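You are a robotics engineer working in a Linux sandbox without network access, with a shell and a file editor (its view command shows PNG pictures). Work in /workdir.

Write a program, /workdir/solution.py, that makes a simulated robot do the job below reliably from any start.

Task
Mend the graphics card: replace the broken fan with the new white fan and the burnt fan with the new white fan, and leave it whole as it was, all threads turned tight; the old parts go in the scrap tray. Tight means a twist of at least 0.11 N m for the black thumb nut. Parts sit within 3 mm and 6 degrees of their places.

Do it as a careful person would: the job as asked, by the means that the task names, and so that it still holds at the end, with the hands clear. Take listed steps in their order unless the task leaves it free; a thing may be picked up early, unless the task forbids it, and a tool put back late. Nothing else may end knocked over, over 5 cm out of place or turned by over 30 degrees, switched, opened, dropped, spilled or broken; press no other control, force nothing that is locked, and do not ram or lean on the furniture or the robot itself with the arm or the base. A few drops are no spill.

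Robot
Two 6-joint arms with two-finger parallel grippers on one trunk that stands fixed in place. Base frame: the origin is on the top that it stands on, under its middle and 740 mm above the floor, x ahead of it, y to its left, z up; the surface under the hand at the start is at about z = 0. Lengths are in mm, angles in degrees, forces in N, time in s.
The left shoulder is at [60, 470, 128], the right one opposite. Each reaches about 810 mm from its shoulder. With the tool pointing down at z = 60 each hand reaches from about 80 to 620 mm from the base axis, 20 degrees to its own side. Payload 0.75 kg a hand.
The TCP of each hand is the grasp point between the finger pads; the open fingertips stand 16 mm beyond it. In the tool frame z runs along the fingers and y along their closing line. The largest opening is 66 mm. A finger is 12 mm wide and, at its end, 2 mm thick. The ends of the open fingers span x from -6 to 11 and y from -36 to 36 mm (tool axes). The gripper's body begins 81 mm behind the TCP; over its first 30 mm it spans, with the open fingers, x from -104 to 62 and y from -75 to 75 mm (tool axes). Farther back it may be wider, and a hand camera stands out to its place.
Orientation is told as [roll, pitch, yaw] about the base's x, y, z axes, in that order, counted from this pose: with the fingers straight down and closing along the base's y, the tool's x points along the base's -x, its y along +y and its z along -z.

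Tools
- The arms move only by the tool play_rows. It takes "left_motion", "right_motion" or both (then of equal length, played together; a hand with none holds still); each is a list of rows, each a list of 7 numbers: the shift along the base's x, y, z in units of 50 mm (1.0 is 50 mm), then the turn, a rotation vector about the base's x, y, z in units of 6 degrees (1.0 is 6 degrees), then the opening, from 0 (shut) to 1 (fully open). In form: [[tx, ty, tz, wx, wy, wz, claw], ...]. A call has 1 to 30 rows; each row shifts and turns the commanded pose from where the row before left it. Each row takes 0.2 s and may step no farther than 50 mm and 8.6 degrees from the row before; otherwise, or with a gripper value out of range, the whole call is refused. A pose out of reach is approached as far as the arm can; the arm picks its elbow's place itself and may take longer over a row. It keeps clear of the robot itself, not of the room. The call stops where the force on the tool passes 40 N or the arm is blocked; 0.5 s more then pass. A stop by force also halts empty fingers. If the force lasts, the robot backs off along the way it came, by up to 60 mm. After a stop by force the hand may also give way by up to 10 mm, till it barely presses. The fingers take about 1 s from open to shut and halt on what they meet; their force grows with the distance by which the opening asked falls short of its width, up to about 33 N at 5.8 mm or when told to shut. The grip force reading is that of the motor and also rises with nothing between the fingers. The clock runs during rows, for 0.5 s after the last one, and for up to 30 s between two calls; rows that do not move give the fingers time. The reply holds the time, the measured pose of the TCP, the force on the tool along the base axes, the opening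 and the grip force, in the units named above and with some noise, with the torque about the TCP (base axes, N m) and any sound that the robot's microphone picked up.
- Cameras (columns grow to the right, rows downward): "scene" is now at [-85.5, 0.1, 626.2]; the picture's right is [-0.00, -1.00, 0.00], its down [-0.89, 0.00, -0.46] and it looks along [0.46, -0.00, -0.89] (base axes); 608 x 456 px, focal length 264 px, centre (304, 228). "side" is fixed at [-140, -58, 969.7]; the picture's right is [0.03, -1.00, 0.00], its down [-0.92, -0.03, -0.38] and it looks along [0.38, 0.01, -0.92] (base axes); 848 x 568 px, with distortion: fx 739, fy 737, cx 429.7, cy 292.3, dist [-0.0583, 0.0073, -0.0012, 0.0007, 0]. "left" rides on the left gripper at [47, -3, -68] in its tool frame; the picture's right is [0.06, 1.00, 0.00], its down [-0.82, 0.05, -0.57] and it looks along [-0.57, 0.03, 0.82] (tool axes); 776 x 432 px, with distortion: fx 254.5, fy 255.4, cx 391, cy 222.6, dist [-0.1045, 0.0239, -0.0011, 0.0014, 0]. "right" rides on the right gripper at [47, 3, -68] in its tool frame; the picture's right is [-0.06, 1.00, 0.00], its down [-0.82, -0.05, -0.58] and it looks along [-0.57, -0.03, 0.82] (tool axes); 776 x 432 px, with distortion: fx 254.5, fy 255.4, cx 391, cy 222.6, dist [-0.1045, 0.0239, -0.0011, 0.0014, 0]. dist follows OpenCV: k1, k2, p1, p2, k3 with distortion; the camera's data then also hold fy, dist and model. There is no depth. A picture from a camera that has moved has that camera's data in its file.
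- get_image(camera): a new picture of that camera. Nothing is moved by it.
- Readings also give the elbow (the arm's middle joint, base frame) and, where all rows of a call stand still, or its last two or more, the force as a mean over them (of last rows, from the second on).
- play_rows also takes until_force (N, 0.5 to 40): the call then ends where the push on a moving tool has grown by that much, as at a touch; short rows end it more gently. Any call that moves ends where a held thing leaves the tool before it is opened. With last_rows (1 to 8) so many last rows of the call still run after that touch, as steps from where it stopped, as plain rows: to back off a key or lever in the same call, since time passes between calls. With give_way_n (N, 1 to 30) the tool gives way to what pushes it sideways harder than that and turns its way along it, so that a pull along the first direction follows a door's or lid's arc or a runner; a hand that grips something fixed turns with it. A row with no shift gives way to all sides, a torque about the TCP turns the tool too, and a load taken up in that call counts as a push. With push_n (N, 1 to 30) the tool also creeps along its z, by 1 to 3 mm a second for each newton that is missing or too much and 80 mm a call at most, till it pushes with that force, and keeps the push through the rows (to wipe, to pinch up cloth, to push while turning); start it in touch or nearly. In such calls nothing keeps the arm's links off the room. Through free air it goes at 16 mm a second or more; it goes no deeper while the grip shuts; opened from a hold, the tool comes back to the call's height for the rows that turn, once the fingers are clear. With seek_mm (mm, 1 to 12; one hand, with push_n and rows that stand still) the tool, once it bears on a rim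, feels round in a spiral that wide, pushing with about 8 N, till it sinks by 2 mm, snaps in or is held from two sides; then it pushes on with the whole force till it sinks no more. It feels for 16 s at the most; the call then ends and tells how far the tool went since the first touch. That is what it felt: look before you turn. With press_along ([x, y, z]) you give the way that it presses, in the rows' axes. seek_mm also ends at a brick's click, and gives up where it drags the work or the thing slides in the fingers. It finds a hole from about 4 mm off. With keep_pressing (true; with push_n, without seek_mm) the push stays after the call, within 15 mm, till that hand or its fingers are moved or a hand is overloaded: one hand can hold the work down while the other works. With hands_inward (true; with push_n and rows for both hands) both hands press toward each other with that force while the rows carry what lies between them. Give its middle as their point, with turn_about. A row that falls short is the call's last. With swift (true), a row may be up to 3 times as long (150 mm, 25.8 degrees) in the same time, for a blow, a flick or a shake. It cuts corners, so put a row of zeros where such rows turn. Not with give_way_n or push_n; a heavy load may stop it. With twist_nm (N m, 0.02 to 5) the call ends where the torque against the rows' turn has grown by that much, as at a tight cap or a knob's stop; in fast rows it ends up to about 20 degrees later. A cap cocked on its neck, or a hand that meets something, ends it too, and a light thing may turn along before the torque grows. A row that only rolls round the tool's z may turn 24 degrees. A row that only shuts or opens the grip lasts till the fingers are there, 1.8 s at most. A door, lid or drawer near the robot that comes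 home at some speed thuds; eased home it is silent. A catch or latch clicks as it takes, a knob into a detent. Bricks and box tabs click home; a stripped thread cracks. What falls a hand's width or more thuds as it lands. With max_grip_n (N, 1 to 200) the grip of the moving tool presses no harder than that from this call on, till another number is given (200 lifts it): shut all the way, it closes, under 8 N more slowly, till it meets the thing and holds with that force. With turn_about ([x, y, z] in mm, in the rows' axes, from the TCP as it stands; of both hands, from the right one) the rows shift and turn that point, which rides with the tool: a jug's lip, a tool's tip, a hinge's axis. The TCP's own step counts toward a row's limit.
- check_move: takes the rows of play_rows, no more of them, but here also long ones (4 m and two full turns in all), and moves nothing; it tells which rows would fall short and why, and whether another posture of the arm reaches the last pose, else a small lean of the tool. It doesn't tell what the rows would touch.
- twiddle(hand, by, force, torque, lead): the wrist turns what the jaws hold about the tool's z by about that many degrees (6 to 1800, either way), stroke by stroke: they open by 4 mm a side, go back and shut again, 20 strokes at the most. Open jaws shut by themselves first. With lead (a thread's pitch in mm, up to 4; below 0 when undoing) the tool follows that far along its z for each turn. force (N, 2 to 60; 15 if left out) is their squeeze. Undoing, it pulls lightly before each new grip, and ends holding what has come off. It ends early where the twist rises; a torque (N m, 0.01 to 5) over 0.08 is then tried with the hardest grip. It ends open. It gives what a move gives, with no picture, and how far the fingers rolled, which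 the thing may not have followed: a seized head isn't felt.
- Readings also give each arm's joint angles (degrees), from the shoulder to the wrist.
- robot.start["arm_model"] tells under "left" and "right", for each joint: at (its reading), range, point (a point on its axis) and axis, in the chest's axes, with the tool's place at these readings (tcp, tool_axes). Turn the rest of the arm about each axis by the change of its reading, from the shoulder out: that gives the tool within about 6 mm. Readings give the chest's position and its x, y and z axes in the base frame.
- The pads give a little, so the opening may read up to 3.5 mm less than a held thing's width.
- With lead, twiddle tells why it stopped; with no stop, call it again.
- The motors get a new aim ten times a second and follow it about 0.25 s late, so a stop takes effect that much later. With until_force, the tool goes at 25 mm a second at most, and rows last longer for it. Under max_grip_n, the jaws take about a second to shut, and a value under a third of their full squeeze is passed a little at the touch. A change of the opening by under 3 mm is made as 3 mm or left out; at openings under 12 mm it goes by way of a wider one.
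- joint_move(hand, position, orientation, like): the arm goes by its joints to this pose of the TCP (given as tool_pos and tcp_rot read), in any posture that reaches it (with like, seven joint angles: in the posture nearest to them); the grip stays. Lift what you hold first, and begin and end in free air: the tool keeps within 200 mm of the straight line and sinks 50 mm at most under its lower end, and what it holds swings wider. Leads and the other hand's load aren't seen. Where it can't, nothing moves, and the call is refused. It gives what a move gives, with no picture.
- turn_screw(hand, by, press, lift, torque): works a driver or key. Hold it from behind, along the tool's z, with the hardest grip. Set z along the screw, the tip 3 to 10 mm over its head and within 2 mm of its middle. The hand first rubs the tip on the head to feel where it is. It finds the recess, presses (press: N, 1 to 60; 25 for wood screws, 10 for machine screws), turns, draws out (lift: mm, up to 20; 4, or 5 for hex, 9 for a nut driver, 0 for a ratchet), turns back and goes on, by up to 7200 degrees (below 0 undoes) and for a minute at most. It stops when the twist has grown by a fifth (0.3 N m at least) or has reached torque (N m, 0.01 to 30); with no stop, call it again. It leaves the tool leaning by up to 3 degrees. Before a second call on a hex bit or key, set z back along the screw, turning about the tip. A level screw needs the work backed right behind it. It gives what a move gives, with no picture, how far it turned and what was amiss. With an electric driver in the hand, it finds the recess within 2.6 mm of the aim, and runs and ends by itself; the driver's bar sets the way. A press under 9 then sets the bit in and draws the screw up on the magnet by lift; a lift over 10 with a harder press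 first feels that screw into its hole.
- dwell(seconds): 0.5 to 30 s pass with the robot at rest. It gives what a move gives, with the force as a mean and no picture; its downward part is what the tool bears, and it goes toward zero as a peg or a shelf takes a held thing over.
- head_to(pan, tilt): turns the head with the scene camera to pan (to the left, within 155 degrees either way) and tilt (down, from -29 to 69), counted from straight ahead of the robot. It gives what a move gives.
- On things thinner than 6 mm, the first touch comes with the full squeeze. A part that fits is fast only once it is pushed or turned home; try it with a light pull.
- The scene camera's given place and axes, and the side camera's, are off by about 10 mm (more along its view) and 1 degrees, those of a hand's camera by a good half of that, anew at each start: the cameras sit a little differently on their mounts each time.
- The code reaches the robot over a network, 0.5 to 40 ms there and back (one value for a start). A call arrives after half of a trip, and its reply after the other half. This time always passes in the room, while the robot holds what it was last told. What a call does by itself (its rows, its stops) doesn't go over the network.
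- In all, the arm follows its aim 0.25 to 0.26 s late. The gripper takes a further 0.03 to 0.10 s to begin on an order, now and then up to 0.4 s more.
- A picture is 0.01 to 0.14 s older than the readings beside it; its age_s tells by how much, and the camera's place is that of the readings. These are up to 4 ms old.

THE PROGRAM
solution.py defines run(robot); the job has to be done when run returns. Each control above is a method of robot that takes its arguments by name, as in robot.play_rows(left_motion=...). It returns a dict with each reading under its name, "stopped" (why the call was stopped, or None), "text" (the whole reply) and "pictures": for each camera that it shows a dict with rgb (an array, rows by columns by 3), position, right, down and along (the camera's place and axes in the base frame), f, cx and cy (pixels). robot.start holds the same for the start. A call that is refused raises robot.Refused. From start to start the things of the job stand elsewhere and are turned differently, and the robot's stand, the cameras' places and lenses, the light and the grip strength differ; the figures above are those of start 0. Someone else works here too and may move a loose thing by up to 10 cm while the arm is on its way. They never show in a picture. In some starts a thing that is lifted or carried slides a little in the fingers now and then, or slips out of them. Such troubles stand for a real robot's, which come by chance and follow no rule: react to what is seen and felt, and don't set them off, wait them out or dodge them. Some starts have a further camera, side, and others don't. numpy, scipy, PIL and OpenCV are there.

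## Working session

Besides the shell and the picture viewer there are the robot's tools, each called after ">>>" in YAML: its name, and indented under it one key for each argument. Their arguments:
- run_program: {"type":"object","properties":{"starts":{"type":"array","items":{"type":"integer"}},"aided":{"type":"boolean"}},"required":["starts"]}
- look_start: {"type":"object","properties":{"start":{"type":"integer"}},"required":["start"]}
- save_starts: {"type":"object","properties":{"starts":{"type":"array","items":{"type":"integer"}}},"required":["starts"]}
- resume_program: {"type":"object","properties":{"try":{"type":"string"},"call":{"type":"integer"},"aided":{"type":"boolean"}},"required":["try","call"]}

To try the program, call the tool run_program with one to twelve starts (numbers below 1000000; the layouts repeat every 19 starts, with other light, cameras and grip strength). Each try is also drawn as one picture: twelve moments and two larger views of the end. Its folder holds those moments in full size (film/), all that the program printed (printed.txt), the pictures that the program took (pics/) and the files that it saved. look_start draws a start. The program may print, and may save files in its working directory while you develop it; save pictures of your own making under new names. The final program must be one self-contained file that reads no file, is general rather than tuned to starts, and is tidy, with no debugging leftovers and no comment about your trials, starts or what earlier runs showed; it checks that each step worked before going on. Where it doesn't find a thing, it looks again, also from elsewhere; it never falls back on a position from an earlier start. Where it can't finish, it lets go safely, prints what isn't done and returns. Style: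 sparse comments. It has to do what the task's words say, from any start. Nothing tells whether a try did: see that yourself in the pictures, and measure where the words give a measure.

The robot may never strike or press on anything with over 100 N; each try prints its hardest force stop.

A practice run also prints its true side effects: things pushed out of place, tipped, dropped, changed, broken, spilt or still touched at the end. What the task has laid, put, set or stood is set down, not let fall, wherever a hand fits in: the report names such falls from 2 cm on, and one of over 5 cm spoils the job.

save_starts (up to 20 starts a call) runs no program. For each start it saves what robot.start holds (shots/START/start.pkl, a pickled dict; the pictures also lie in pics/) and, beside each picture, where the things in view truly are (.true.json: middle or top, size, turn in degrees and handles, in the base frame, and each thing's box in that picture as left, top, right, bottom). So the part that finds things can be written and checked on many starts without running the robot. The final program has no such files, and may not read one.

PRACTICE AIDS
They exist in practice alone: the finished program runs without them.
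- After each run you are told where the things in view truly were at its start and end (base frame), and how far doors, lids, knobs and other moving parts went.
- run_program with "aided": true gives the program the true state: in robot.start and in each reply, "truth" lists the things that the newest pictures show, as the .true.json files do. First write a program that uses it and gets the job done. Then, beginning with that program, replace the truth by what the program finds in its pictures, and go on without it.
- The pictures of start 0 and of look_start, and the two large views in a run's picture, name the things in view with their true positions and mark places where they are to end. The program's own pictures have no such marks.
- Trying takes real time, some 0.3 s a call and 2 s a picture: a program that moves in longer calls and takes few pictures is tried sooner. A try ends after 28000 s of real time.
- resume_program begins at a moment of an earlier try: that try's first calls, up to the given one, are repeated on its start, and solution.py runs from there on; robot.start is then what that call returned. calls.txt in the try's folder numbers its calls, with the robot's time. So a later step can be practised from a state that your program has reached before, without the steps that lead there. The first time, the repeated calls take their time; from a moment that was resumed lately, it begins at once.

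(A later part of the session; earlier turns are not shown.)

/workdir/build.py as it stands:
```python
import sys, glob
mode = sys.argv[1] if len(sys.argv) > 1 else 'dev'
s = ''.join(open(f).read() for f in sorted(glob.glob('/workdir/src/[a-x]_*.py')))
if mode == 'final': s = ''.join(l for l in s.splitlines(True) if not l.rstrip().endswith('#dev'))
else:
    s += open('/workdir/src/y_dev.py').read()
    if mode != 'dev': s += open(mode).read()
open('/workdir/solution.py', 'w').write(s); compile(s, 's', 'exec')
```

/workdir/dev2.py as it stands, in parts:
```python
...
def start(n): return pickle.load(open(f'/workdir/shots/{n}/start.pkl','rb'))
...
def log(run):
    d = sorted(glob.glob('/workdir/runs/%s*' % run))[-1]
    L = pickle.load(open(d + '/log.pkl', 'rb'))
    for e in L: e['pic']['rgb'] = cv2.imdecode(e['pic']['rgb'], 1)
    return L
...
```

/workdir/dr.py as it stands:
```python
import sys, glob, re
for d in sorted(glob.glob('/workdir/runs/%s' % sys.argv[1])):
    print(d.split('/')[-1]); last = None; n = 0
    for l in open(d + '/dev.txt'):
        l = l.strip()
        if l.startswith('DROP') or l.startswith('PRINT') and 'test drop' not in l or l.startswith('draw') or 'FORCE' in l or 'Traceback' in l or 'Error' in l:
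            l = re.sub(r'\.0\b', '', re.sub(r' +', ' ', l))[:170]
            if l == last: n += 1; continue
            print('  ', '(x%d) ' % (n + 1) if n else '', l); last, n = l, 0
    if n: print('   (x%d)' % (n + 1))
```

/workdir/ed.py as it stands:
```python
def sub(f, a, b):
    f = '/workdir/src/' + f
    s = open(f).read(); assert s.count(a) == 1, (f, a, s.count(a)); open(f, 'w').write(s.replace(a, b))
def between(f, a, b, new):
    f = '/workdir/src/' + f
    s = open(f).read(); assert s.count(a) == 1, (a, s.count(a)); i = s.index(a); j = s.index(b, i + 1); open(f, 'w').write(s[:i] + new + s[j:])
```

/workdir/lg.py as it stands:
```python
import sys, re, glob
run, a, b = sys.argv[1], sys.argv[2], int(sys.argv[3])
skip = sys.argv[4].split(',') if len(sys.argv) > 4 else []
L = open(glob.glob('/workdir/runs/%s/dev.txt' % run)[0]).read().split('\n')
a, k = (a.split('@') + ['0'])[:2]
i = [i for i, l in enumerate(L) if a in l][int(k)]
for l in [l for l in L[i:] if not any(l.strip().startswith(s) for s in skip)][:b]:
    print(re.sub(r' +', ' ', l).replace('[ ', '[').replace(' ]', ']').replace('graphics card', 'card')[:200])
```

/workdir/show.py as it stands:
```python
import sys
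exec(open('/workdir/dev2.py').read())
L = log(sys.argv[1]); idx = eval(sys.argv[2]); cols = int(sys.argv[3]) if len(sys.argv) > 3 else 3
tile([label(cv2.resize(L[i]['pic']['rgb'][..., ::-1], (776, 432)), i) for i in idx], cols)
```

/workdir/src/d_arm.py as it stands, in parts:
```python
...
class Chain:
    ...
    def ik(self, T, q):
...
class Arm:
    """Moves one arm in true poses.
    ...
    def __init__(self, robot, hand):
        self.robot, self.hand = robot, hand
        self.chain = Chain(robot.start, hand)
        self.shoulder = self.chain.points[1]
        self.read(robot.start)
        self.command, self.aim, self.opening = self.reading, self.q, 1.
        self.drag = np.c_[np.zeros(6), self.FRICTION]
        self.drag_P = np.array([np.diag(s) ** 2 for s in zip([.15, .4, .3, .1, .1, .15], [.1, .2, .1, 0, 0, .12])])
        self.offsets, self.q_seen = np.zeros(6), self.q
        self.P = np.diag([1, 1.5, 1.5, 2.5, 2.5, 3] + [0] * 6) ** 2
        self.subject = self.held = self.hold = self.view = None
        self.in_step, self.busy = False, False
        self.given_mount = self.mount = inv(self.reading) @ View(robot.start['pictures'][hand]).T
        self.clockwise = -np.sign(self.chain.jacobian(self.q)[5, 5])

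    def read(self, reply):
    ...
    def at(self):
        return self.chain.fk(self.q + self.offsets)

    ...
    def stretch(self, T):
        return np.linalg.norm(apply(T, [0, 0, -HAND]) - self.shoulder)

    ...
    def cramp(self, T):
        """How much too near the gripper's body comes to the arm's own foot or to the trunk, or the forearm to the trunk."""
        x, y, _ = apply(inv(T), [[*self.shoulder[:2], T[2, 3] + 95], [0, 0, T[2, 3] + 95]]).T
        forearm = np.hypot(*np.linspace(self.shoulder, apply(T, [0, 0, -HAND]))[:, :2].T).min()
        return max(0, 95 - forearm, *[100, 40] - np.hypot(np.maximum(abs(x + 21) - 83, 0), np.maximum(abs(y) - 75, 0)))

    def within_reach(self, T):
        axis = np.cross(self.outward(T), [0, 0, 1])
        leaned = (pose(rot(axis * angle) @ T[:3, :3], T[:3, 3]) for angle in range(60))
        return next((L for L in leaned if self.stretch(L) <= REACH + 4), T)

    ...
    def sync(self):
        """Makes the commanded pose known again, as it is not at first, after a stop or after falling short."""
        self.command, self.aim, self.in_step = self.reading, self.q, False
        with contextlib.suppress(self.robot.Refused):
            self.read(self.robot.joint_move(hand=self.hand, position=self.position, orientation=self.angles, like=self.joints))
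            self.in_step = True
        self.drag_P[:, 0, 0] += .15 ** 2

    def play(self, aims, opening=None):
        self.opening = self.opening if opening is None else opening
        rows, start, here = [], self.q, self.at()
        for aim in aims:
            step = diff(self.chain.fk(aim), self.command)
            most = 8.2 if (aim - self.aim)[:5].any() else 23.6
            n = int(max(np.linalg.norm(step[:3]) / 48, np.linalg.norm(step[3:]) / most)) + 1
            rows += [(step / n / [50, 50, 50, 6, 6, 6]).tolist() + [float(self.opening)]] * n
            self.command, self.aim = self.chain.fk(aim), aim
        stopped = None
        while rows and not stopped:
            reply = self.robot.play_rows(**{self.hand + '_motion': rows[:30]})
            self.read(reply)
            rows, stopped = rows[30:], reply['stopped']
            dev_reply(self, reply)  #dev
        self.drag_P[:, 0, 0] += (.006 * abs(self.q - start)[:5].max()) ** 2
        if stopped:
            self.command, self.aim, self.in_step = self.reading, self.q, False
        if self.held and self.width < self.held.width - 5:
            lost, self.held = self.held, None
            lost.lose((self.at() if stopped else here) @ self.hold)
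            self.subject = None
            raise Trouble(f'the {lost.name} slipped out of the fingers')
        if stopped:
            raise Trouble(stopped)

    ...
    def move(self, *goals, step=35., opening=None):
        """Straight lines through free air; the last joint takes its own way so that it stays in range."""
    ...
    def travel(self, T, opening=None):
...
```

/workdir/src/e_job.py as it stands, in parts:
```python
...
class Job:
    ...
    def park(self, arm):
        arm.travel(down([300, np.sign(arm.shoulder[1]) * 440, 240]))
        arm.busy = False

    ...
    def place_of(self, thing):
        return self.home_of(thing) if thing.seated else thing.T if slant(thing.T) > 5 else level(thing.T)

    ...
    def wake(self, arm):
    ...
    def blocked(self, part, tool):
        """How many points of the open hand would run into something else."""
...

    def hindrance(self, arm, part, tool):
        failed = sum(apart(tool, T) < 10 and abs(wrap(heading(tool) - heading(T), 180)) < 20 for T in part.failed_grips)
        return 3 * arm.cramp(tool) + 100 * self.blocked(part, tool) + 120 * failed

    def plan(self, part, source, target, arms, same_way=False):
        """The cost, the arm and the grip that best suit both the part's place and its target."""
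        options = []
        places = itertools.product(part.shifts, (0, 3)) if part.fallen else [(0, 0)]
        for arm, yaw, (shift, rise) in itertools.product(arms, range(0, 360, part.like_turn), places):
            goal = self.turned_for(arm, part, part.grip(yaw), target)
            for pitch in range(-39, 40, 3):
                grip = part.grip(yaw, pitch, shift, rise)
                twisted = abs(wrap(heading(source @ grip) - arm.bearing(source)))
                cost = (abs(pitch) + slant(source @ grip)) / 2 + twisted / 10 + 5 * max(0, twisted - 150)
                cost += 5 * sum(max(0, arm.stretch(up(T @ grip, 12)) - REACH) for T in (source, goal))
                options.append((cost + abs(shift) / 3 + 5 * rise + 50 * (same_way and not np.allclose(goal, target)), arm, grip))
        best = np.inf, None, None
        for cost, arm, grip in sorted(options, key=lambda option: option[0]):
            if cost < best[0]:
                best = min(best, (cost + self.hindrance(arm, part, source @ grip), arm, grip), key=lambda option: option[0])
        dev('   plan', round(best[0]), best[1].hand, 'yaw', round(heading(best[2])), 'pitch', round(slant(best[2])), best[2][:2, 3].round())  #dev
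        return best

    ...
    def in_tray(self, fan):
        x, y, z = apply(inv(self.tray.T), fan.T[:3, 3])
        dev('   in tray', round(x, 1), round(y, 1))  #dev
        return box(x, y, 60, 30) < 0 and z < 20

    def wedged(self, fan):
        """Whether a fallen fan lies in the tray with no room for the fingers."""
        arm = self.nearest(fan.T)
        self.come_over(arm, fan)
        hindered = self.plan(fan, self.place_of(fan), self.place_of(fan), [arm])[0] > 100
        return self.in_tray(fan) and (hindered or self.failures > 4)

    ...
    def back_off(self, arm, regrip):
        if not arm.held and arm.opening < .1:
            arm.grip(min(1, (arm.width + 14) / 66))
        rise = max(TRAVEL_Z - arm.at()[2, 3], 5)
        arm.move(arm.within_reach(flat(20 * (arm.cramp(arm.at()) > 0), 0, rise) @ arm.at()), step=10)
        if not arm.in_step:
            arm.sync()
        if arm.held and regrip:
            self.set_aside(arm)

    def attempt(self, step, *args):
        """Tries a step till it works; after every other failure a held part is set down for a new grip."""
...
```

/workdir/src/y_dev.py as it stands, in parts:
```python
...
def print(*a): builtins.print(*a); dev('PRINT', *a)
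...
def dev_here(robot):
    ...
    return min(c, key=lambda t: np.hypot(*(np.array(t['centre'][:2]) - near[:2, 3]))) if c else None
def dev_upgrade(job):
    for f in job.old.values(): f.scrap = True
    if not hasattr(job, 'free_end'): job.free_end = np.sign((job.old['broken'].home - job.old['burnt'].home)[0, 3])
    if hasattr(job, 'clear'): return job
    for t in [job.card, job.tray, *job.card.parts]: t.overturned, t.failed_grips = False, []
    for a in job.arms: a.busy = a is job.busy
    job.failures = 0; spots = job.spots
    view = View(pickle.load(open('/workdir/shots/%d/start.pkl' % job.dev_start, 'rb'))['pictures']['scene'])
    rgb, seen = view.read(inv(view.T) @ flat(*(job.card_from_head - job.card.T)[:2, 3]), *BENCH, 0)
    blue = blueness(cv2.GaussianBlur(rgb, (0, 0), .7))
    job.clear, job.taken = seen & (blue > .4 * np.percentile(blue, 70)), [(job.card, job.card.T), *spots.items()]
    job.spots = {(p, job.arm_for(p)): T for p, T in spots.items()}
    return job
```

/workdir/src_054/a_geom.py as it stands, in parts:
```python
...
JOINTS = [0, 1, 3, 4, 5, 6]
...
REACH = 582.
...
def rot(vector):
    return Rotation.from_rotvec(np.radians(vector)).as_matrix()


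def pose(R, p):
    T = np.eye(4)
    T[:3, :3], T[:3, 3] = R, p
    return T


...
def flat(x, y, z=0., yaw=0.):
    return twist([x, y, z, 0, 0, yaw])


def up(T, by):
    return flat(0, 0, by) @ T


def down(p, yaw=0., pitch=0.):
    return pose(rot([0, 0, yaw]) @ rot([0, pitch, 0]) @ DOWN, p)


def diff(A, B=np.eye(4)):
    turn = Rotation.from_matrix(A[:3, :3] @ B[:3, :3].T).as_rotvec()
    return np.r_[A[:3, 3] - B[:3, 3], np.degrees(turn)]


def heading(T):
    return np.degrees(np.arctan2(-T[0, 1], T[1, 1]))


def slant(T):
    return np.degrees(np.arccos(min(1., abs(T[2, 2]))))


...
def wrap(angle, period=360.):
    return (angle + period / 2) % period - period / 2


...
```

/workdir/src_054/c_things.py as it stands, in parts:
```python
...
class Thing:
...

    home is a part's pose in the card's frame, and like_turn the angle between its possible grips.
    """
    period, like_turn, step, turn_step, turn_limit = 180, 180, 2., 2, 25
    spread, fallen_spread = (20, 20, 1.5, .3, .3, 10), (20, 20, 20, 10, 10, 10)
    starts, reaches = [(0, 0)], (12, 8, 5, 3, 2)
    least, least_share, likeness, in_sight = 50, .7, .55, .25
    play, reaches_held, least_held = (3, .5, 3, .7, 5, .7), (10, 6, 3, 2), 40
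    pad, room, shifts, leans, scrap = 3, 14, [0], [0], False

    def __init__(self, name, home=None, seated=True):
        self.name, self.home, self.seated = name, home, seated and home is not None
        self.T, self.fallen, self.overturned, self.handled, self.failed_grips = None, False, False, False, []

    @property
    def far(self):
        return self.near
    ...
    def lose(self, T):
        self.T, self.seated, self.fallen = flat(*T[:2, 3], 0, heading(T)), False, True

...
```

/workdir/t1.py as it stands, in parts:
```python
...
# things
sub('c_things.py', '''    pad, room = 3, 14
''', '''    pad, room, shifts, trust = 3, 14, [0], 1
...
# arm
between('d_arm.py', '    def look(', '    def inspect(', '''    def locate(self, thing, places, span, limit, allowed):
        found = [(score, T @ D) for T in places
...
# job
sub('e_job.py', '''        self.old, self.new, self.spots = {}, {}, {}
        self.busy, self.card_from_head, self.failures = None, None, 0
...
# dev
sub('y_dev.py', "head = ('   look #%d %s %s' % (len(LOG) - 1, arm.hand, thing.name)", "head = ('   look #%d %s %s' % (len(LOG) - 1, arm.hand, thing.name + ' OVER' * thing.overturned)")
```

>>> resume_program:
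  try: "057_start51"
  call: 223
  aided: true

```text
start 51: the program ran to its end; ended at 2942 s after 1462 calls; force stops 0; side effects: vga burnt was dropped, not set down; picture: runs/059_start51/film.png
truly, at the start (base frame, mm): clamped graphics card middle [191.0, 23.0, 36.0], turned -81.0 degrees; white fan middle [196.0, 369.0, 10.0], turned -82.0 degrees; white fan middle [191.0, 23.0, 54.0], turned -81.0 degrees; white fan middle [208.0, 286.0, 10.0], turned -82.0 degrees; red shroud middle [191.0, 23.0, 59.0], turned -81.0 degrees; black thumb nut middle [176.0, 121.0, 72.0], turned -81.0 degrees; black thumb nut middle [206.0, -75.0, 72.0], turned -81.0 degrees; broken fan middle [182.0, 80.0, 54.0], turned -81.0 degrees; burnt fan middle [200.0, -34.0, 54.0], turned -81.0 degrees; vga scrap top [207.0, -289.0, 4.0], turned -119.0 degrees; graphics card leaflet middle [437.0, 11.0, 133.0], turned -85.0 degrees; scrap tray middle [207.0, -289.0, 14.0], turned -119.0 degrees; spares tray middle [202.0, 328.0, 6.0], turned -82.0 degrees; yellow cloth middle [293.0, -587.0, 18.0], its own corners [[178.0, -602.0, 2.0], [280.0, -582.0, 1.0], [345.0, -509.0, 6.0], [255.0, -639.0, 2.0]], 22% lying open
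truly, at the end (base frame, mm): clamped graphics card middle [191.0, 23.0, 36.0], turned -81.0 degrees; white fan middle [196.0, 369.0, 10.0], turned -82.0 degrees; white fan middle [191.0, 23.0, 54.0], turned -81.0 degrees; white fan middle [208.0, 286.0, 10.0], turned -82.0 degrees; red shroud middle [45.0, 208.0, 5.0], turned -100.0 degrees; black thumb nut middle [130.0, 211.0, 9.0], turned -11.0 degrees; black thumb nut middle [90.0, -112.0, 9.0], turned 15.0 degrees; broken fan middle [235.0, -255.0, 10.0], turned -119.0 degrees; burnt fan middle [24.0, -227.0, 6.0], turned 168.0 degrees; vga scrap top [211.0, -290.0, 4.0], turned -117.0 degrees; scrap tray middle [211.0, -290.0, 14.0], turned -117.0 degrees; spares tray middle [202.0, 328.0, 6.0], turned -82.0 degrees; orange staff t-shirt middle [327.0, 697.0, 48.0], its own corners (two of the hem, then the upper outer ends) [[336.0, 603.0, 8.0], [308.0, 707.0, 6.0], [457.0, 617.0, 16.0], [268.0, 628.0, 5.0]], the middle of its top edge [360.0, 808.0, 8.0], 12% lying open; wash basket middle [350.0, 705.0, 35.0], turned -90.0 degrees; yellow cloth middle [293.0, -587.0, 18.0], its own corners [[178.0, -602.0, 2.0], [280.0, -582.0, 1.0], [345.0, -509.0, 6.0], [255.0, -639.0, 2.0]], 22% lying open; graphics card leaflet middle [437.0, 11.0, 133.0], turned -85.0 degrees
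GAVE UP out
```

```bash
cd /workdir; python3 dr.py '05[89]*'
```

```text
058_start40
    DROP #5 broken fan 0.84 [ 234. -212.] [('broken fan', [-28, 12, 10], 180), ('burnt fan', [-232, 19, 54], 0)]
    DROP #18 burnt fan 0.42 [ 247. -252.] [('broken fan', [-44, 7, 10], 180), ('burnt fan', [-103, 1, 23], 46)]
    PRINT scrap_fan: the burnt fan is not to be seen
   (x2)  DROP #45 burnt fan 0.57 [ 204. -205.] [('broken fan', [-41, 7, 10], 180), ('burnt fan', [-80, -77, 6], 0)]
    DROP #63 burnt fan 0.31 [ 196. -269.] [('broken fan', [-36, 9, 10], 180), ('burnt fan', [-15, -105, 6], 0)]
    DROP #81 burnt fan 0.31 [ 203. -216.] [('broken fan', [-34, 9, 10], 180), ('burnt fan', [-22, -83, 6], 0)]
059_start51
    DROP #4 broken fan 0.26 [ 229. -229.] [('broken fan', [-111, -62, 6], 0), ('burnt fan', [-219, -136, 54], 0)]
    DROP #17 burnt fan 0.26 [ 199. -260.] [('broken fan', [-39, -3, 10], 0), ('burnt fan', [-91, -78, 20], 38)]
    FORCE 449.1 [-6.9, -6.6, 20.5]
    PRINT out: the fingers did not close on the burnt fan
    DROP #40 burnt fan 0.98 [ 235. -255.] [('broken fan', [-35, -4, 10], 0), ('burnt fan', [-30, -33, 20], 25)]
    PRINT scrap_fan: the burnt fan is not to be seen
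   (x4)  PRINT out: the burnt fan is not to be seen
   (x5)  DROP #168 burnt fan 0.59 [ 177. -302.] [('broken fan', [-37, -1, 10], 0), ('burnt fan', [14, -36, 22], 31)]
    PRINT scrap_fan: something lies under the burnt fan
    PRINT scrap_fan: the hand does not get to its place
   (x4)  PRINT out: nothing bears the part
    PRINT out: the burnt fan is not to be seen
   (x7)  PRINT leave: nothing bears the part
   (x2)
```

```bash
cd /workdir; python3 lg.py 059_start51 'DROP #168' 75 call,NOT,candidates,plan | cut -c1-175 | awk '!/look/ || NR<14'; python3 show.py 059_start51 '[41,42,43,169,170,171]' 3
```

```text
DROP #168 burnt fan 0.59 [177. -302.] [('broken fan', [-37.0, -1.0, 10.0], 0), ('burnt fan', [14.0, -36.0, 22.0], 31)]
PRINT scrap_fan: test drop
STEP scrap_fan burnt t 1420.5
 look #169 right burnt fan OVER [(1.11, [-21.0, -3.0, 12.0, -0.0]), (1.05, [-16.0, -3.0, 24.0, -0.0])] [(57, 0.95, 0.7), (54, 0.9, 0.3)] off [-0.3 1.3 -0.9 -1. -1.1 0.9] T [18
 look #170 right burnt fan OVER [(1.13, [3.0, -2.0, 0.0, 6.0])] [(55, 0.92, 0.4)] off [-0.2 1.3 -0.9 -1.1 -1.1 0.9] T [181.8 -281.3 13. -118.7 30.7]
 in tray 8.2 -32.5
 look #171 right scrap tray [(0.76, [-14.0, 2.0, -0.0, 0.0])] [(111, 0.87, 0.3)] off [-0.2 1.4 -1. -1.2 -1.2 0.9] T [215.7 -290. -0.1 -118.7 0.]
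 look #172 right burnt fan OVER [(1.16, [-0.0, 3.0, 1.0, 0.0]), (1.11, [-3.0, 11.0, -9.0, 0.0])] [(55, 0.92, 0.7), (54, 0.9, 0.2)] off [-0.2 1.3 -1. -1.3 -1.1 0.9] T [183.6 -2
 look #173 right burnt fan OVER [(0.91, [2.0, -6.0, 0.0, 0.0])] [(42, 0.7, 0.2)] off [1.1 1.8 -1.1 -0.3 -1. 1.1] T [172.7 -277.1 17.1 -117.8 28.5]
 settle 1 [-0.12 0.62 0.32 0.17 -0.11 -0.11]
 settle 2 [-0.13 0.07 -0.69 0.1 0.18 -0.33]
 inspect burnt fan [0] 28 0.68 [-1.56 -0.11 0.96 0.14 5.42 -0.]
 FELL SHORT [-15.81 -2.35 2.09 10.25 8.17 -20.46]
 FELL SHORT [-15.78 -2.32 2. 9.93 8.21 -20.21]
 inspect burnt fan [0] 38 0.93 [-0.7 -0.11 1.26 0.15 -1.21 -0.01]
 FELL SHORT [-14.88 8.26 6.47 31.33 0.11 -45.01]
 put burnt fan [-2.91 18.21 40.68 -0.99 0.02 0.17]
PRINT scrap_fan: something lies under the burnt fan
 spot burnt fan right 46 [4. -196.] -80
 FELL SHORT [0.01 0.19 -0.16 -5.64 -0.27 6.]
 inspect burnt fan [0] 36 0.88 [-0.14 -0.07 0.44 0.07 -0.45 0.15]
 FELL SHORT [-0.17 0.06 0.15 -182.79 17.27 182.23]
 put burnt fan [-1.02 6.6 5.84 2.24 0.72 -0.5]
STEP scrap_fan burnt t 1466.5
 FELL SHORT [-37.08 -19.23 2.48 9.3 7.47 165.41]
 FELL SHORT [-10.81 -2.49 -5.38 5.41 -1.48 29.27]
 FELL SHORT [-7.29 0.68 6.2 5.49 9.43 21.42]
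 FELL SHORT [8.91 11.38 -7.89 5.48 1.38 -112.42]
 FELL SHORT [2.19 3.66 -16.32 5.53 -12.58 106.28]
 FELL SHORT [-0.96 4.95 1.49 5.36 6.88 -102.26]
 FELL SHORT [-1.61 2.36 0.21 5.12 3.15 -56.21]
 FELL SHORT [-2.08 7.93 7.8 5.21 16.49 -31.1]
 FELL SHORT [-2.25 3.27 2.58 5.11 7. -15.09]
 FELL SHORT [-2.27 1.56 0.71 5.06 3.22 -10.9]
 FELL SHORT [-2.55 0.61 0.23 5.57 1.58 -9.62]
 FELL SHORT [-2.52 0.16 -0.79 5.42 0.66 -8.34]
 FELL SHORT [-2.5 -0.19 -0.86 5.28 0.16 -7.35]
 FELL SHORT [-2.51 -1.19 -0.9 5.22 0.07 -7.02]
 FELL SHORT [-2.54 -1.39 -0.95 5.17 0. -6.82]
 FELL SHORT [-2.59 -1.6 -0.92 5.44 -0.15 -6.76]
 FELL SHORT [-2.59 -1.78 -1.02 5.23 -0.28 -6.63]
 FELL SHORT [-2.68 -1.86 -1.11 5.54 -0.41 -6.94]
 FELL SHORT [-2.74 -2.03 -1.17 5.37 -0.54 -6.98]
 FELL SHORT [-2.69 -2.13 -1.13 5.2 -0.55 -6.62]
 settle 11 [3.05 -3.48 -7.96 -0.22 -4.05 -7.46]
PRINT scrap_fan: the hand does not get to its place
STEP scrap_fan burnt t 1528.6
 FELL SHORT [-33.98 -2.21 -2.89 6.49 -1.7 163.42]
 FELL SHORT [-26.93 0.41 -3.84 7.4 -1.31 112.11]
 FELL SHORT [-22.06 1.36 -3.53 7.51 -0.83 76.95]
 FELL SHORT [-18.3 -0.14 -16.84 7.52 -15.43 31.24]
 FELL SHORT [-15.17 2.18 0.59 7.5 3.28 47.13]
 FELL SHORT [-14.56 1.76 -0.24 7.24 2.28 30.72]
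 FELL SHORT [-12.85 1.36 -0.97 7.1 1.65 19.81]
 FELL SHORT [-36.19 7.35 -15.66 6.88 -10.97 -190.96]
 FELL SHORT [0.12 5.45 1.33 6.86 4.73 96.92]
 FELL SHORT [-2.11 5.1 -0.94 7.21 3.71 67.21]
 FELL SHORT [-3.7 3.96 -0.9 7.16 2.89 48.58]
 FELL SHORT [18.37 16.94 -10.47 7.14 2.77 -160.7]
 FELL SHORT [9.2 8.84 -23.63 7.25 -16.06 98.61]
 FELL SHORT [1.93 11.03 -2.75 7.08 6.9 -138.46]
```

View /workdir/v/a.png

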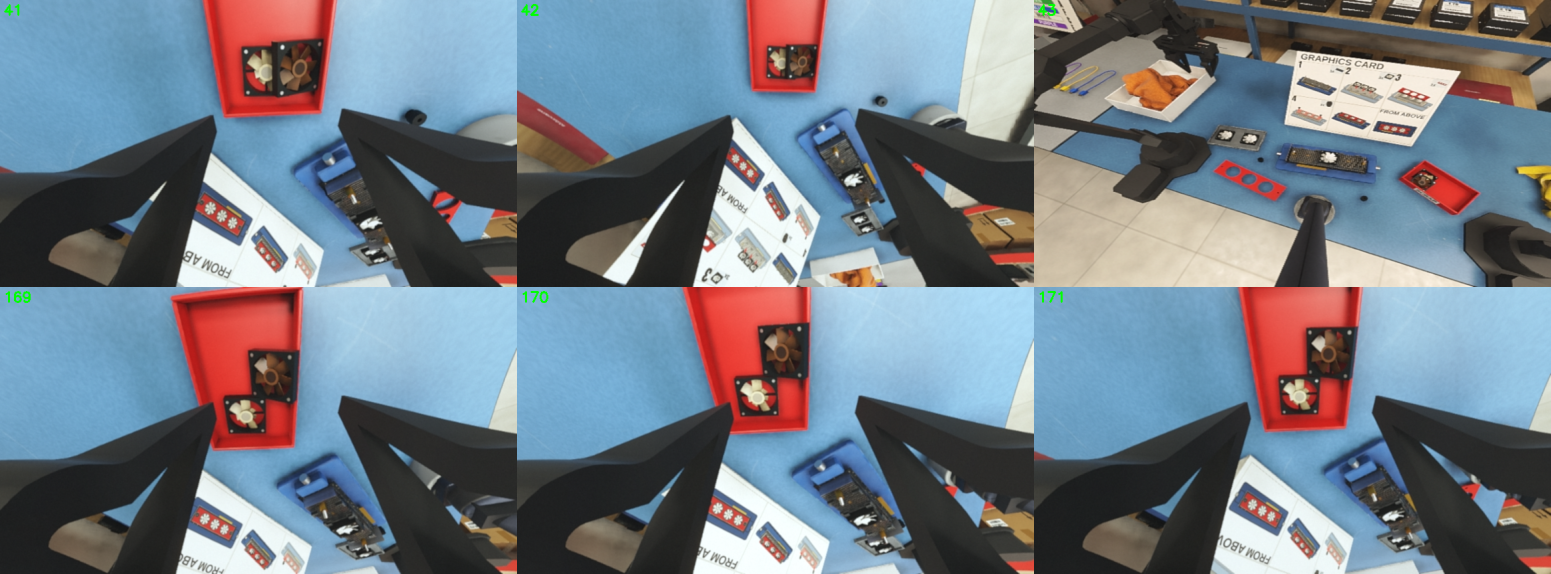

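```bash
cd /workdir; python3 lg.py 059_start51 'DROP #168' 22 call,candidates,settle,inspect | cut -c1-210 | grep -E "plan|NOT"; python3 lg.py 059_start51 'DROP #40' 8 call | cut -c1-200; python3 - <<'E'
exec(open('/workdir/dev2.py').read())
s=start(0)
print(s['arm_model']['right']['range'])
L=log('059_start51')
for i in range(172,180): print(i,L[i].get('q'), diff(L[i]['at'],down([0,0,0])) if 'at' in L[i] else '')
import itertools
Q=[]
for r in glob.glob('/workdir/runs/05[57]*'):
    Q+=[e['q'] for e in pickle.load(open(r+'/log.pkl','rb')) if 'q' in e]
Q=np.array(Q); print(Q.min(0),Q.max(0))
E
grep -h "FELL SHORT" runs/05[57]*/dev.txt | wc -l;  grep -h "FELL SHORT" runs/05[57]*/dev.txt | head -12
```

```text
 NOT SEEN look #169 right burnt fan [] []
 plan 24 right yaw 90 pitch 24 [-0. -3.]
 plan 24 right yaw 90 pitch 24 [-0. -3.]
 NOT SEEN look #172 right burnt fan [] []
 plan 29 right yaw 90 pitch 36 [-0. -6.]
DROP #40 burnt fan 0.98 [235. -255.] [('broken fan', [-35.0, -4.0, 10.0], 0), ('burnt fan', [-30.0, -33.0, 20.0], 25)]
PRINT scrap_fan: test drop
STEP scrap_fan burnt t 519.9
 NOT SEEN look #41 right burnt fan [] []
 NOT SEEN look #41 right burnt fan OVER [(1.11, [28.0, -3.0, 0.0, 0.0]), (1.05, [21.0, 1.0, 24.0, 0.0])] [(57, 0.95, 0.3), (44, 0.73, 0.3)]
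 NOT SEEN look #41 right burnt fan [] []
 NOT SEEN look #41 right burnt fan OVER [(1.17, [27.0, -3.0, 8.0, 0.0]), (1.14, [28.0, 0.0, 11.0, 0.0])] [(58, 0.97, 0.4), (48, 0.8, 0.5)]
 candidates burnt fan [(0.92, [213.0, -238.0]), (0.57, [244.0, -254.0]), (0.2, [226.0, -118.0]), (0.11, [343.0, -165.0]), (0.08, [284.0, -324.0])]
[[-175.0, 175.0], [-104.0, 70.0], [0.0, 0.0], [2.0, 178.0], [-175.0, 175.0], [-105.0, 126.0], [-175.0, 175.0]]
172 [ 57.46 -22.99 128.18   1.19  75.46  -5.08] [ 186.96 -273.36  148.73   -0.01   -0.22   61.44]
173 [ 57.35 -14.34 141.62  -5.13  53.94  88.82] [ 191.6  -285.1    49.94   -2.15   -3.95  -28.24]
174 [ 53.46 -40.6  165.31  15.45  21.12 -21.5 ] [ 176.74 -285.79   63.6    19.12  -32.38   59.84]
175 [ 34.4  -45.82 168.89  42.73  27.59 -61.46] [ 188.43 -311.61   64.32   21.28  -35.59   59.38]
176 [102.91 -25.49 160.96 -15.58   5.5   17.88] [   5.18 -206.79   57.94   35.16  -28.78   95.62]
177 [ 86.29  -2.83 123.87 171.51 -81.06   2.3 ] [ 108.92 -243.78   92.58  -11.57  -25.93  -92.13]
178 [ 60.05 -22.53 114.03 175.4  -91.79 120.51] [ 193.05 -281.17  221.46   -7.02    5.72  118.14]
179 [ 57.29 -22.95 121.41 175.46 -82.96 147.16] [ 202.48 -285.33  184.33   -6.69    1.36   89.72]
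[  -8.68  -34.26   38.15  -17.86   29.8  -160.63] [114.13  51.93 150.95  32.37 105.33 159.91]
26
   FELL SHORT [-0.05 -3.03  0.85  0.21 -0.63  0.21]
   FELL SHORT [ 0.12 -1.36  0.53 -0.   -1.19  0.22]
   FELL SHORT [ 0.24 -2.77 -1.7  -1.37  0.05  0.62]
   FELL SHORT [ 0.34 -2.37 -2.24 -1.22  0.15  0.41]
   FELL SHORT [ 0.22 -1.37  0.5  -0.08 -1.16  0.67]
   FELL SHORT [ 0.11  0.19  1.77  0.39 -3.78 -0.76]
   FELL SHORT [-0.33 -0.83 -0.07  0.08 -1.95  0.4 ]
   FELL SHORT [ 0.37 -1.47  0.9  -0.04 -1.14  0.33]
   FELL SHORT [ 0.07  0.37 -2.87  0.15  1.14  0.57]
   FELL SHORT [-0.28  0.55  0.37 -0.2  -1.15 -0.16]
   FELL SHORT [ 0.27 -1.2   0.36  0.   -1.25  0.07]
   FELL SHORT [ 0.3  -2.4   1.28 -0.12 -1.1   0.45]
```

```bash
cd /workdir; cat > e1.py <<'E'
exec(open('/workdir/ed.py').read())
sub('d_arm.py', '''    def within_reach(self, T):''', '''    def strain(self, T):
        """The cramp, and how much too far the elbow is folded or too nearly the wrist is straight."""
        q = self.chain.ik(self.within_reach(T), np.array(self.usual)[JOINTS])
        return 3 * self.cramp(T) + 8 * max(0, q[2] - 150, 35 - q[4])

    def within_reach(self, T):''')
sub('d_arm.py', "        self.command, self.aim, self.opening = self.reading, self.q, 1.\n", "        self.command, self.aim, self.opening, self.usual = self.reading, self.q, 1., self.joints\n")
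sub('d_arm.py', '''    def play(self, aims, opening=None):''', '''    def unwind(self):
        """Goes back to the usual posture from one with the wrist flipped over."""
        self.move(self.within_reach(up(self.at(), 220 - self.at()[2, 3])))
        self.read(self.robot.joint_move(hand=self.hand, position=self.rest[:3, 3].tolist(), orientation=[0, 0, 0], like=self.usual))
        self.sync()

    def play(self, aims, opening=None):''')
sub('d_arm.py', "        self.shoulder = self.chain.points[1]\n", "        self.shoulder = self.chain.points[1]\n        self.rest = down([300, np.sign(self.shoulder[1]) * 440, 240])\n")
sub('e_job.py', "arm.travel(down([300, np.sign(arm.shoulder[1]) * 440, 240]))", "arm.travel(arm.rest)")
sub('e_job.py', "        return 3 * arm.cramp(tool) + 100 * self.blocked(part, tool) + 120 * failed", "        return 100 * self.blocked(part, tool) + 120 * failed")
sub('e_job.py', "    def hindrance(self, arm, part, tool):", "    def hindrance(self, part, tool):")
between('e_job.py', "                options.append((cost + abs(shift) / 3", "        dev('   plan'", '''                cost += abs(shift) / 3 + 5 * rise + 50 * (same_way and not np.allclose(goal, target))
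                options.append((cost, arm, grip, goal))
        best = np.inf, None, None
        for cost, arm, grip, goal in sorted(options, key=lambda option: option[0]):
            if cost < best[0] and (cost := cost + self.hindrance(part, source @ grip)) < best[0]:
                best = min(best, (cost + arm.strain(source @ grip) + arm.strain(goal @ grip), arm, grip), key=lambda option: option[0])
''')
sub('e_job.py', """        if not arm.in_step:
            arm.sync()
""", """        if arm.q[4] < 0 and slant(arm.at()) < 55:
            arm.unwind()
        if not arm.in_step:
            arm.sync()
""")
sub('c_things.py', "        self.T, self.seated, self.fallen = flat(*T[:2, 3], 0, heading(T)), False, True", "        self.T, self.seated, self.fallen, self.fell_from = flat(*T[:2, 3], 0, heading(T)), False, True, T[2, 3]")
sub('c_things.py', "    pad, room, shifts, leans, scrap = 3, 14, [0], [0], False", "    pad, room, shifts, leans, scrap, fell_from = 3, 14, [0], [0], False, 0")
sub('e_job.py', """        hindered = self.plan(fan, self.place_of(fan), self.place_of(fan), [arm])[0] > 100
        return self.in_tray(fan) and (hindered or self.failures > 4)""", """        cost = self.plan(fan, self.place_of(fan), self.place_of(fan), [arm])[0]
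        return self.in_tray(fan) and (cost > (15 if fan.fell_from < 50 else 100) or self.failures > 4)""")
sub('y_dev.py', "def dev_upgrade(job):\n", "def dev_upgrade(job):\n    for a in job.arms:\n        if not hasattr(a, 'rest'): a.rest, a.usual = down([300, np.sign(a.shoulder[1]) * 440, 240]), [36., -9, 0, 80, 0, 110, 36] if a.hand == 'right' else [63., 34, 0, 41, 0, 106, 62]\n")
E
python3 e1.py; cat > t9.py <<'E'
exec(open('/workdir/dev2.py').read())
import types
dev=lambda *a:None
class R: pass
for n in (0,4,7):
    r=R(); r.start=start(n)
    for h in ('left','right'):
        a=Arm(r,h); print(n,h,np.round(a.usual))
s=np.sign(a.shoulder[1]); rng=np.random.default_rng(0); bad=0; t=time.time(); flips=0
for h in ('left','right'):
  a=Arm(r,h)
  for k in range(400):
    d=rng.uniform(150,720); b=rng.uniform(-20,110); p=a.shoulder*[1,1,0]+[d*np.cos(np.radians(b)),-np.sign(a.shoulder[1])*d*np.sin(np.radians(b)),rng.uniform(20,80)]
    T=down(p,rng.uniform(-180,180),rng.uniform(-40,40))
    try:
        q=a.chain.ik(a.within_reach(T),np.array(a.usual)[JOINTS]); flips+=q[4]<0
        if q[4]<0 and d>300: print('flip',d,b,slant(T),q)
    except Trouble: bad+=1; print(h,round(d),round(b),round(slant(T)),round(a.stretch(T)))
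print(bad,flips,time.time()-t)
E
python3 t9.py 2>&1 | tail -30
```

```text
0 left [ 63.  34.   0.  41.   0. 106.  62.]
0 right [ 36.  -9.   0.  80.   0. 110.  36.]
4 left [ 64.  43.   0.  24.   0. 114.  64.]
4 right [ 15. -15.   0. 101.   0.  95.  15.]
7 left [ 16. -23.   0.  96.   0. 108.  16.]
7 right [ 0. -4.  0. 99. -0. 86. -0.]
left 688 6 27 782
left 698 40 35 784
right 714 52 33 820
flip 718.1983188878995 88.62773989458015 32.08632797323843 [ 98.04  60.02  41.63 122.46 -44.21 115.19]
right 679 -15 32 782
right 694 -9 26 783
right 713 -12 33 823
right 702 63 31 797
right 684 74 39 809
8 1 1.6553821563720703
```

```bash
cd /workdir; cat > e1.py <<'E'
exec(open('/workdir/ed.py').read())
sub('d_arm.py', """        q = self.chain.ik(self.within_reach(T), np.array(self.usual)[JOINTS])
        return 3 * self.cramp(T) + 8 * max(0, q[2] - 150, 35 - q[4])""", """        if self.stretch(T) > REACH:
            return 3 * self.cramp(T)
        q = self.chain.ik(T, np.array(self.usual)[JOINTS])
        return 3 * self.cramp(T) + 8 * max(0, q[2] - 150, 30 - q[4])""")
E
python3 e1.py; sed -i 's/q=a.chain.ik(a.within_reach(T),np.array(a.usual)\[JOINTS\]); flips+=q\[4\]<0/c=a.strain(T); q=np.zeros(6)/; s/range(400)/range(3000)/; s/uniform(150,720)/uniform(100,720)/' t9.py; python3 t9.py | tail -5; grep -A1 "STEP scrap_fan burnt t 14[0-9][0-9]" runs/059*/dev.txt; cat > exp_r.py <<'E'

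def main(robot):
    job = dev_here(robot); arm = job.arms[1]
    dev('q', arm.q)
    if arm.q[4] < 0: arm.busy = True; job.back_off(arm, False); dev('q after', arm.q, arm.in_step)
    job.attempt(job.scrap_fan, 'burnt'); job.attempt(job.leave)
E
python3 build.py exp_r.py
```

```text
4 left [ 64.  43.   0.  24.   0. 114.  64.]
4 right [ 15. -15.   0. 101.   0.  95.  15.]
7 left [ 16. -23.   0.  96.   0. 108.  16.]
7 right [ 0. -4.  0. 99. -0. 86. -0.]
0 0 8.448915243148804
STEP scrap_fan burnt t 1401.7
   call 686
--
STEP scrap_fan burnt t 1420.5
   call 703
--
STEP scrap_fan burnt t 1466.5
   call 739
```

>>> resume_program:
  try: "059_start51"
  call: 739
  aided: true

```text
start 51: the program ran to its end; ended at 1631 s after 117 calls; force stops 1, the hardest at 49 N; side effects: none; picture: runs/060_start51/film.png
truly, at the start (base frame, mm): clamped graphics card middle [191.0, 23.0, 36.0], turned -81.0 degrees; white fan middle [196.0, 369.0, 10.0], turned -82.0 degrees; white fan middle [191.0, 23.0, 54.0], turned -81.0 degrees; white fan middle [208.0, 286.0, 10.0], turned -82.0 degrees; red shroud middle [191.0, 23.0, 59.0], turned -81.0 degrees; black thumb nut middle [176.0, 121.0, 72.0], turned -81.0 degrees; black thumb nut middle [206.0, -75.0, 72.0], turned -81.0 degrees; broken fan middle [182.0, 80.0, 54.0], turned -81.0 degrees; burnt fan middle [200.0, -34.0, 54.0], turned -81.0 degrees; vga scrap top [207.0, -289.0, 4.0], turned -119.0 degrees; graphics card leaflet middle [437.0, 11.0, 133.0], turned -85.0 degrees; scrap tray middle [207.0, -289.0, 14.0], turned -119.0 degrees; spares tray middle [202.0, 328.0, 6.0], turned -82.0 degrees; yellow cloth middle [293.0, -587.0, 18.0], its own corners [[178.0, -602.0, 2.0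], [280.0, -582.0, 1.0], [345.0, -509.0, 6.0], [255.0, -639.0, 2.0]], 22% lying open
truly, at the end (base frame, mm): clamped graphics card middle [191.0, 23.0, 36.0], turned -81.0 degrees; white fan middle [196.0, 369.0, 10.0], turned -82.0 degrees; white fan middle [191.0, 23.0, 54.0], turned -81.0 degrees; white fan middle [208.0, 286.0, 10.0], turned -82.0 degrees; red shroud middle [45.0, 208.0, 5.0], turned -100.0 degrees; black thumb nut middle [130.0, 211.0, 9.0], turned -11.0 degrees; black thumb nut middle [90.0, -112.0, 9.0], turned 15.0 degrees; broken fan middle [230.0, -256.0, 10.0], turned -121.0 degrees; burnt fan middle [184.0, -310.0, 29.0], turned -101.0 degrees; vga scrap top [207.0, -290.0, 4.0], turned -118.0 degrees; yellow cloth middle [293.0, -587.0, 18.0], its own corners [[178.0, -602.0, 2.0], [280.0, -582.0, 1.0], [345.0, -509.0, 6.0], [255.0, -639.0, 2.0]], 22% lying open; spares tray middle [202.0, 328.0, 6.0], turned -82.0 degrees; scrap tray middle [207.0, -290.0, 14.0], turned -118.0 degrees; orange staff t-shirt middle [327.0, 697.0, 48.0], its own corners (two of the hem, then the upper outer ends) [[336.0, 603.0, 8.0], [308.0, 707.0, 6.0], [457.0, 617.0, 16.0], [268.0, 628.0, 5.0]], the middle of its top edge [360.0, 808.0, 8.0], 12% lying open; wash basket middle [350.0, 705.0, 35.0], turned -90.0 degrees
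scrap_fan: the burnt fan is not to be seen
scrap_fan: the burnt fan is not to be seen
scrap_fan: the burnt fan is not to be seen
scrap_fan: the burnt fan is not to be seen
scrap_fan: the burnt fan is not to be seen
scrap_fan: the burnt fan is not to be seen
scrap_fan: the burnt fan is not to be seen
scrap_fan: the burnt fan is not to be seen
```

```bash
cd /workdir; cut -c1-170 runs/060*/dev.txt | sed 's/  */ /g' | grep -v NOT | head -40
```

```text
STATE /workdir/runs/059_start51/states.pkl 739 scrap_fan
q [103.25 -19.84 163.71 11.39 -7.87 -8.27]
 FELL SHORT [ -0.36 -0.31 -0.88 -179.58 -31.42 -180.42]
q after [ 95.11 -37.7 156.35 16.55 15.99 -19.17] True
STEP scrap_fan burnt t 1470.1
 call 741
 plan 0 right yaw 90 pitch 0 [0. 3.]
 look #0 right scrap tray [(0.83, [-14.0, 0.0, 0.0, 0.0])] [(127, 1.0, 0.3)] off [-0.2 1.5 -1. -1.2 -1.2 0.9] T [ 216.1 -289.2 -0. -118.6 0. ]
 candidates burnt fan [(0.27, [98.0, -123.0]), (0.08, [33.0, -53.0]), (0.02, [-73.0, -177.0]), (0.02, [-71.0, -96.0]), (0.02, [-45.0, -223.0])]
 candidates burnt fan [(0.2, [91.0, -124.0]), (0.15, [136.0, -289.0]), (0.07, [-40.0, -192.0]), (0.07, [-41.0, -124.0]), (0.06, [-45.0, -314.0])]
PRINT scrap_fan: the burnt fan is not to be seen
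STEP scrap_fan burnt t 1487.4
 call 755
 plan 0 right yaw 90 pitch 0 [0. 3.]
 look #6 right scrap tray [(0.83, [-14.0, -2.0, -0.0, 0.0])] [(127, 1.0, 0.3)] off [-0.2 1.6 -1.1 -1.2 -1.3 0.9] T [ 216.8 -289. 0. -118.5 0. ]
 candidates burnt fan [(0.26, [98.0, -121.0]), (0.09, [23.0, -54.0]), (0.03, [-74.0, -172.0]), (0.03, [98.0, -166.0]), (0.02, [-45.0, -223.0])]
 candidates burnt fan [(0.2, [87.0, -117.0]), (0.15, [133.0, -285.0]), (0.06, [-41.0, -126.0]), (0.06, [-44.0, -228.0]), (0.06, [-43.0, -175.0])]
PRINT scrap_fan: the burnt fan is not to be seen
STEP scrap_fan burnt t 1505.0
 call 769
 plan 0 right yaw 90 pitch 0 [0. 3.]
 look #12 right scrap tray [(0.83, [-14.0, -2.0, 0.0, 0.0])] [(127, 1.0, 0.3)] off [-0.2 1.6 -1.2 -1.3 -1.3 0.9] T [ 217. -288.6 -0. -118.5 0. ]
 candidates burnt fan [(0.26, [102.0, -120.0]), (0.03, [102.0, -161.0]), (0.03, [-73.0, -164.0]), (0.03, [-6.0, -59.0]), (0.02, [-74.0, -291.0])]
 candidates burnt fan [(0.19, [87.0, -117.0]), (0.16, [143.0, -285.0]), (0.09, [48.0, -50.0]), (0.06, [-39.0, -126.0]), (0.06, [-43.0, -329.0])]
PRINT scrap_fan: the burnt fan is not to be seen
STEP scrap_fan burnt t 1523.4
 call 783
 plan 0 right yaw 90 pitch 0 [0. 3.]
 look #18 right scrap tray [(0.83, [-14.0, -2.0, -0.0, 0.0])] [(127, 1.0, 0.3)] off [-0.2 1.7 -1.2 -1.3 -1.3 0.9] T [ 217.6 -288.5 -0.1 -118.5 0. ]
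 candidates burnt fan [(0.24, [107.0, -117.0]), (0.08, [40.0, -52.0]), (0.03, [-73.0, -159.0]), (0.02, [-72.0, -321.0]), (0.02, [-75.0, -289.0])]
 candidates burnt fan [(0.19, [86.0, -112.0]), (0.15, [134.0, -294.0]), (0.08, [-46.0, -325.0]), (0.07, [-41.0, -187.0]), (0.07, [-41.0, -111.0])]
PRINT scrap_fan: the burnt fan is not to be seen
STEP scrap_fan burnt t 1542.1
 call 797
 plan 0 right yaw 90 pitch 0 [0. 3.]
 look #24 right scrap tray [(0.83, [-14.0, -2.0, -0.0, 0.0])] [(127, 1.0, 0.3)] off [-0.1 1.8 -1.3 -1.3 -1.3 0.9] T [ 217.9 -287.9 -0.1 -118.5 0. ]
 candidates burnt fan [(0.25, [81.0, -98.0]), (0.23, [116.0, -107.0]), (0.07, [35.0, -52.0]), (0.03, [-73.0, -149.0]), (0.03, [-46.0, -325.0])]
 candidates burnt fan [(0.19, [88.0, -107.0]), (0.16, [142.0, -281.0]), (0.07, [-39.0, -110.0]), (0.07, [-43.0, -327.0]), (0.06, [-35.0, -206.0])]
PRINT scrap_fan: the burnt fan is not to be seen
STEP scrap_fan burnt t 1561.8
```

```bash
cd /workdir; cat > exp_r.py <<'E'

def main(robot):
    job = Job(robot); arm = job.arms[1]; job.wake(arm)
    arm.travel(down([200, -280, 130], 50))
    like = np.array(arm.joints, float); like[4] += 170; like[5] *= -1; like[6] -= 170
    arm.read(robot.joint_move(hand='right', position=[200, -280, 170], orientation=[0, 0, 50], like=like.tolist())); arm.sync()
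    dev('q', arm.q); arm.busy = True
    job.back_off(arm, False); dev('q after', arm.q, arm.in_step, diff(arm.at(), arm.rest))
    arm.travel(down([200, -280, 130], 50)); dev(diff(arm.at(), down([200, -280, 130], 50)))
E
python3 build.py exp_r.py
```

```text
(no output)
```

>>> run_program:
  starts: [0]
  aided: true

```text
start 0: the program ran to its end; ended at 10 s after 9 calls; force stops 0; side effects: none; picture: runs/061_start0/film.png
truly, at the start (base frame, mm): clamped graphics card middle [241.0, -37.0, 36.0], turned -85.0 degrees; white fan middle [219.0, 310.0, 10.0], turned -85.0 degrees; white fan middle [241.0, -37.0, 54.0], turned -85.0 degrees; white fan middle [239.0, 243.0, 10.0], turned -173.0 degrees; red shroud middle [241.0, -37.0, 59.0], turned -85.0 degrees; black thumb nut middle [232.0, 62.0, 72.0], turned -85.0 degrees; black thumb nut middle [250.0, -135.0, 72.0], turned -85.0 degrees; broken fan middle [236.0, 21.0, 54.0], turned -85.0 degrees; burnt fan middle [246.0, -95.0, 54.0], turned -85.0 degrees; vga scrap top [248.0, -337.0, 4.0], turned -79.0 degrees; graphics card leaflet middle [475.0, -76.0, 133.0], turned -89.0 degrees; scrap tray middle [248.0, -337.0, 14.0], turned -79.0 degrees; spares tray middle [223.0, 268.0, 6.0], turned -85.0 degrees
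truly, at the end (base frame, mm): clamped graphics card middle [241.0, -37.0, 36.0], turned -85.0 degrees; white fan middle [219.0, 310.0, 10.0], turned -85.0 degrees; white fan middle [241.0, -37.0, 54.0], turned -85.0 degrees; white fan middle [239.0, 243.0, 10.0], turned -173.0 degrees; red shroud middle [241.0, -37.0, 59.0], turned -85.0 degrees; black thumb nut middle [232.0, 62.0, 72.0], turned -85.0 degrees; black thumb nut middle [250.0, -135.0, 72.0], turned -85.0 degrees; broken fan middle [236.0, 21.0, 54.0], turned -85.0 degrees; burnt fan middle [246.0, -95.0, 54.0], turned -85.0 degrees; vga scrap top [248.0, -337.0, 4.0], turned -79.0 degrees; scrap tray middle [248.0, -337.0, 14.0], turned -79.0 degrees; graphics card leaflet middle [475.0, -76.0, 133.0], turned -89.0 degrees; spares tray middle [223.0, 268.0, 6.0], turned -85.0 degrees; yellow cloth middle [293.0, -687.0, 18.0], its own corners [[178.0, -702.0, 2.0], [280.0, -682.0, 1.0], [345.0, -609.0, 6.0], [255.0, -739.0, 2.0]], 22% lying open
```

```bash
cd /workdir; cut -c1-170 runs/061*/dev.txt | sed 's/  */ /g'
```

```text
 mount right [ 0.34 2.14 3.15 -0.29 -0.07 0.02] 0.9921875
q [ 53.37 -21.23 124.51 0.21 78.76 2.99]
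q after [ 53.32 -21.51 123.44 0.21 80.01 3.14] True [-102. 156.7 -72.7 -0.74 1.82 50.09]
[-0.4 0.7 0.2 0.14 0.01 -0.4 ]
```

```bash
cd /workdir; cat > exp_r.py <<'E'

def main(robot):
    job = Job(robot); arm = job.arms[1]; job.wake(arm)
    arm.travel(pose(rot([15, 15, 0]) @ down([0, 0, 0], 50)[:3, :3], [200, -280, 170]))
    like = np.array(arm.joints, float); like[4] = wrap(like[4] + 180); like[5] *= -1; like[6] = wrap(like[6] + 180); dev(arm.joints, like)
    arm.read(robot.joint_move(hand='right', position=arm.position, orientation=arm.angles, like=like.tolist())); arm.sync()
    dev('q', arm.q); arm.busy = True
    job.back_off(arm, False); dev('q after', arm.q, arm.in_step, diff(arm.at(), arm.rest))
    arm.travel(down([200, -280, 130], 50)); dev(diff(arm.at(), down([200, -280, 130], 50)))
E
python3 build.py exp_r.py
```

```text
(no output)
```

>>> run_program:
  starts: [0]
  aided: true

```text
start 0: the program ran to its end; ended at 21 s after 12 calls; force stops 0; side effects: none; picture: runs/062_start0/film.png
truly, at the start (base frame, mm): clamped graphics card middle [241.0, -37.0, 36.0], turned -85.0 degrees; white fan middle [219.0, 310.0, 10.0], turned -85.0 degrees; white fan middle [241.0, -37.0, 54.0], turned -85.0 degrees; white fan middle [239.0, 243.0, 10.0], turned -173.0 degrees; red shroud middle [241.0, -37.0, 59.0], turned -85.0 degrees; black thumb nut middle [232.0, 62.0, 72.0], turned -85.0 degrees; black thumb nut middle [250.0, -135.0, 72.0], turned -85.0 degrees; broken fan middle [236.0, 21.0, 54.0], turned -85.0 degrees; burnt fan middle [246.0, -95.0, 54.0], turned -85.0 degrees; vga scrap top [248.0, -337.0, 4.0], turned -79.0 degrees; graphics card leaflet middle [475.0, -76.0, 133.0], turned -89.0 degrees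; scrap tray middle [248.0, -337.0, 14.0], turned -79.0 degrees; spares tray middle [223.0, 268.0, 6.0], turned -85.0 degrees
truly, at the end (base frame, mm): clamped graphics card middle [241.0, -37.0, 36.0], turned -85.0 degrees; white fan middle [219.0, 310.0, 10.0], turned -85.0 degrees; white fan middle [241.0, -37.0, 54.0], turned -85.0 degrees; white fan middle [239.0, 243.0, 10.0], turned -173.0 degrees; red shroud middle [241.0, -37.0, 59.0], turned -85.0 degrees; black thumb nut middle [232.0, 62.0, 72.0], turned -85.0 degrees; black thumb nut middle [250.0, -135.0, 72.0], turned -85.0 degrees; broken fan middle [236.0, 21.0, 54.0], turned -85.0 degrees; burnt fan middle [246.0, -95.0, 54.0], turned -85.0 degrees; vga scrap top [248.0, -337.0, 4.0], turned -79.0 degrees; scrap tray middle [248.0, -337.0, 14.0], turned -79.0 degrees; graphics card leaflet middle [475.0, -76.0, 133.0], turned -89.0 degrees; spares tray middle [223.0, 268.0, 6.0], turned -85.0 degrees; yellow cloth middle [293.0, -687.0, 18.0], its own corners [[178.0, -702.0, 2.0], [280.0, -682.0, 1.0], [345.0, -609.0, 6.0], [255.0, -739.0, 2.0]], 22% lying open
```

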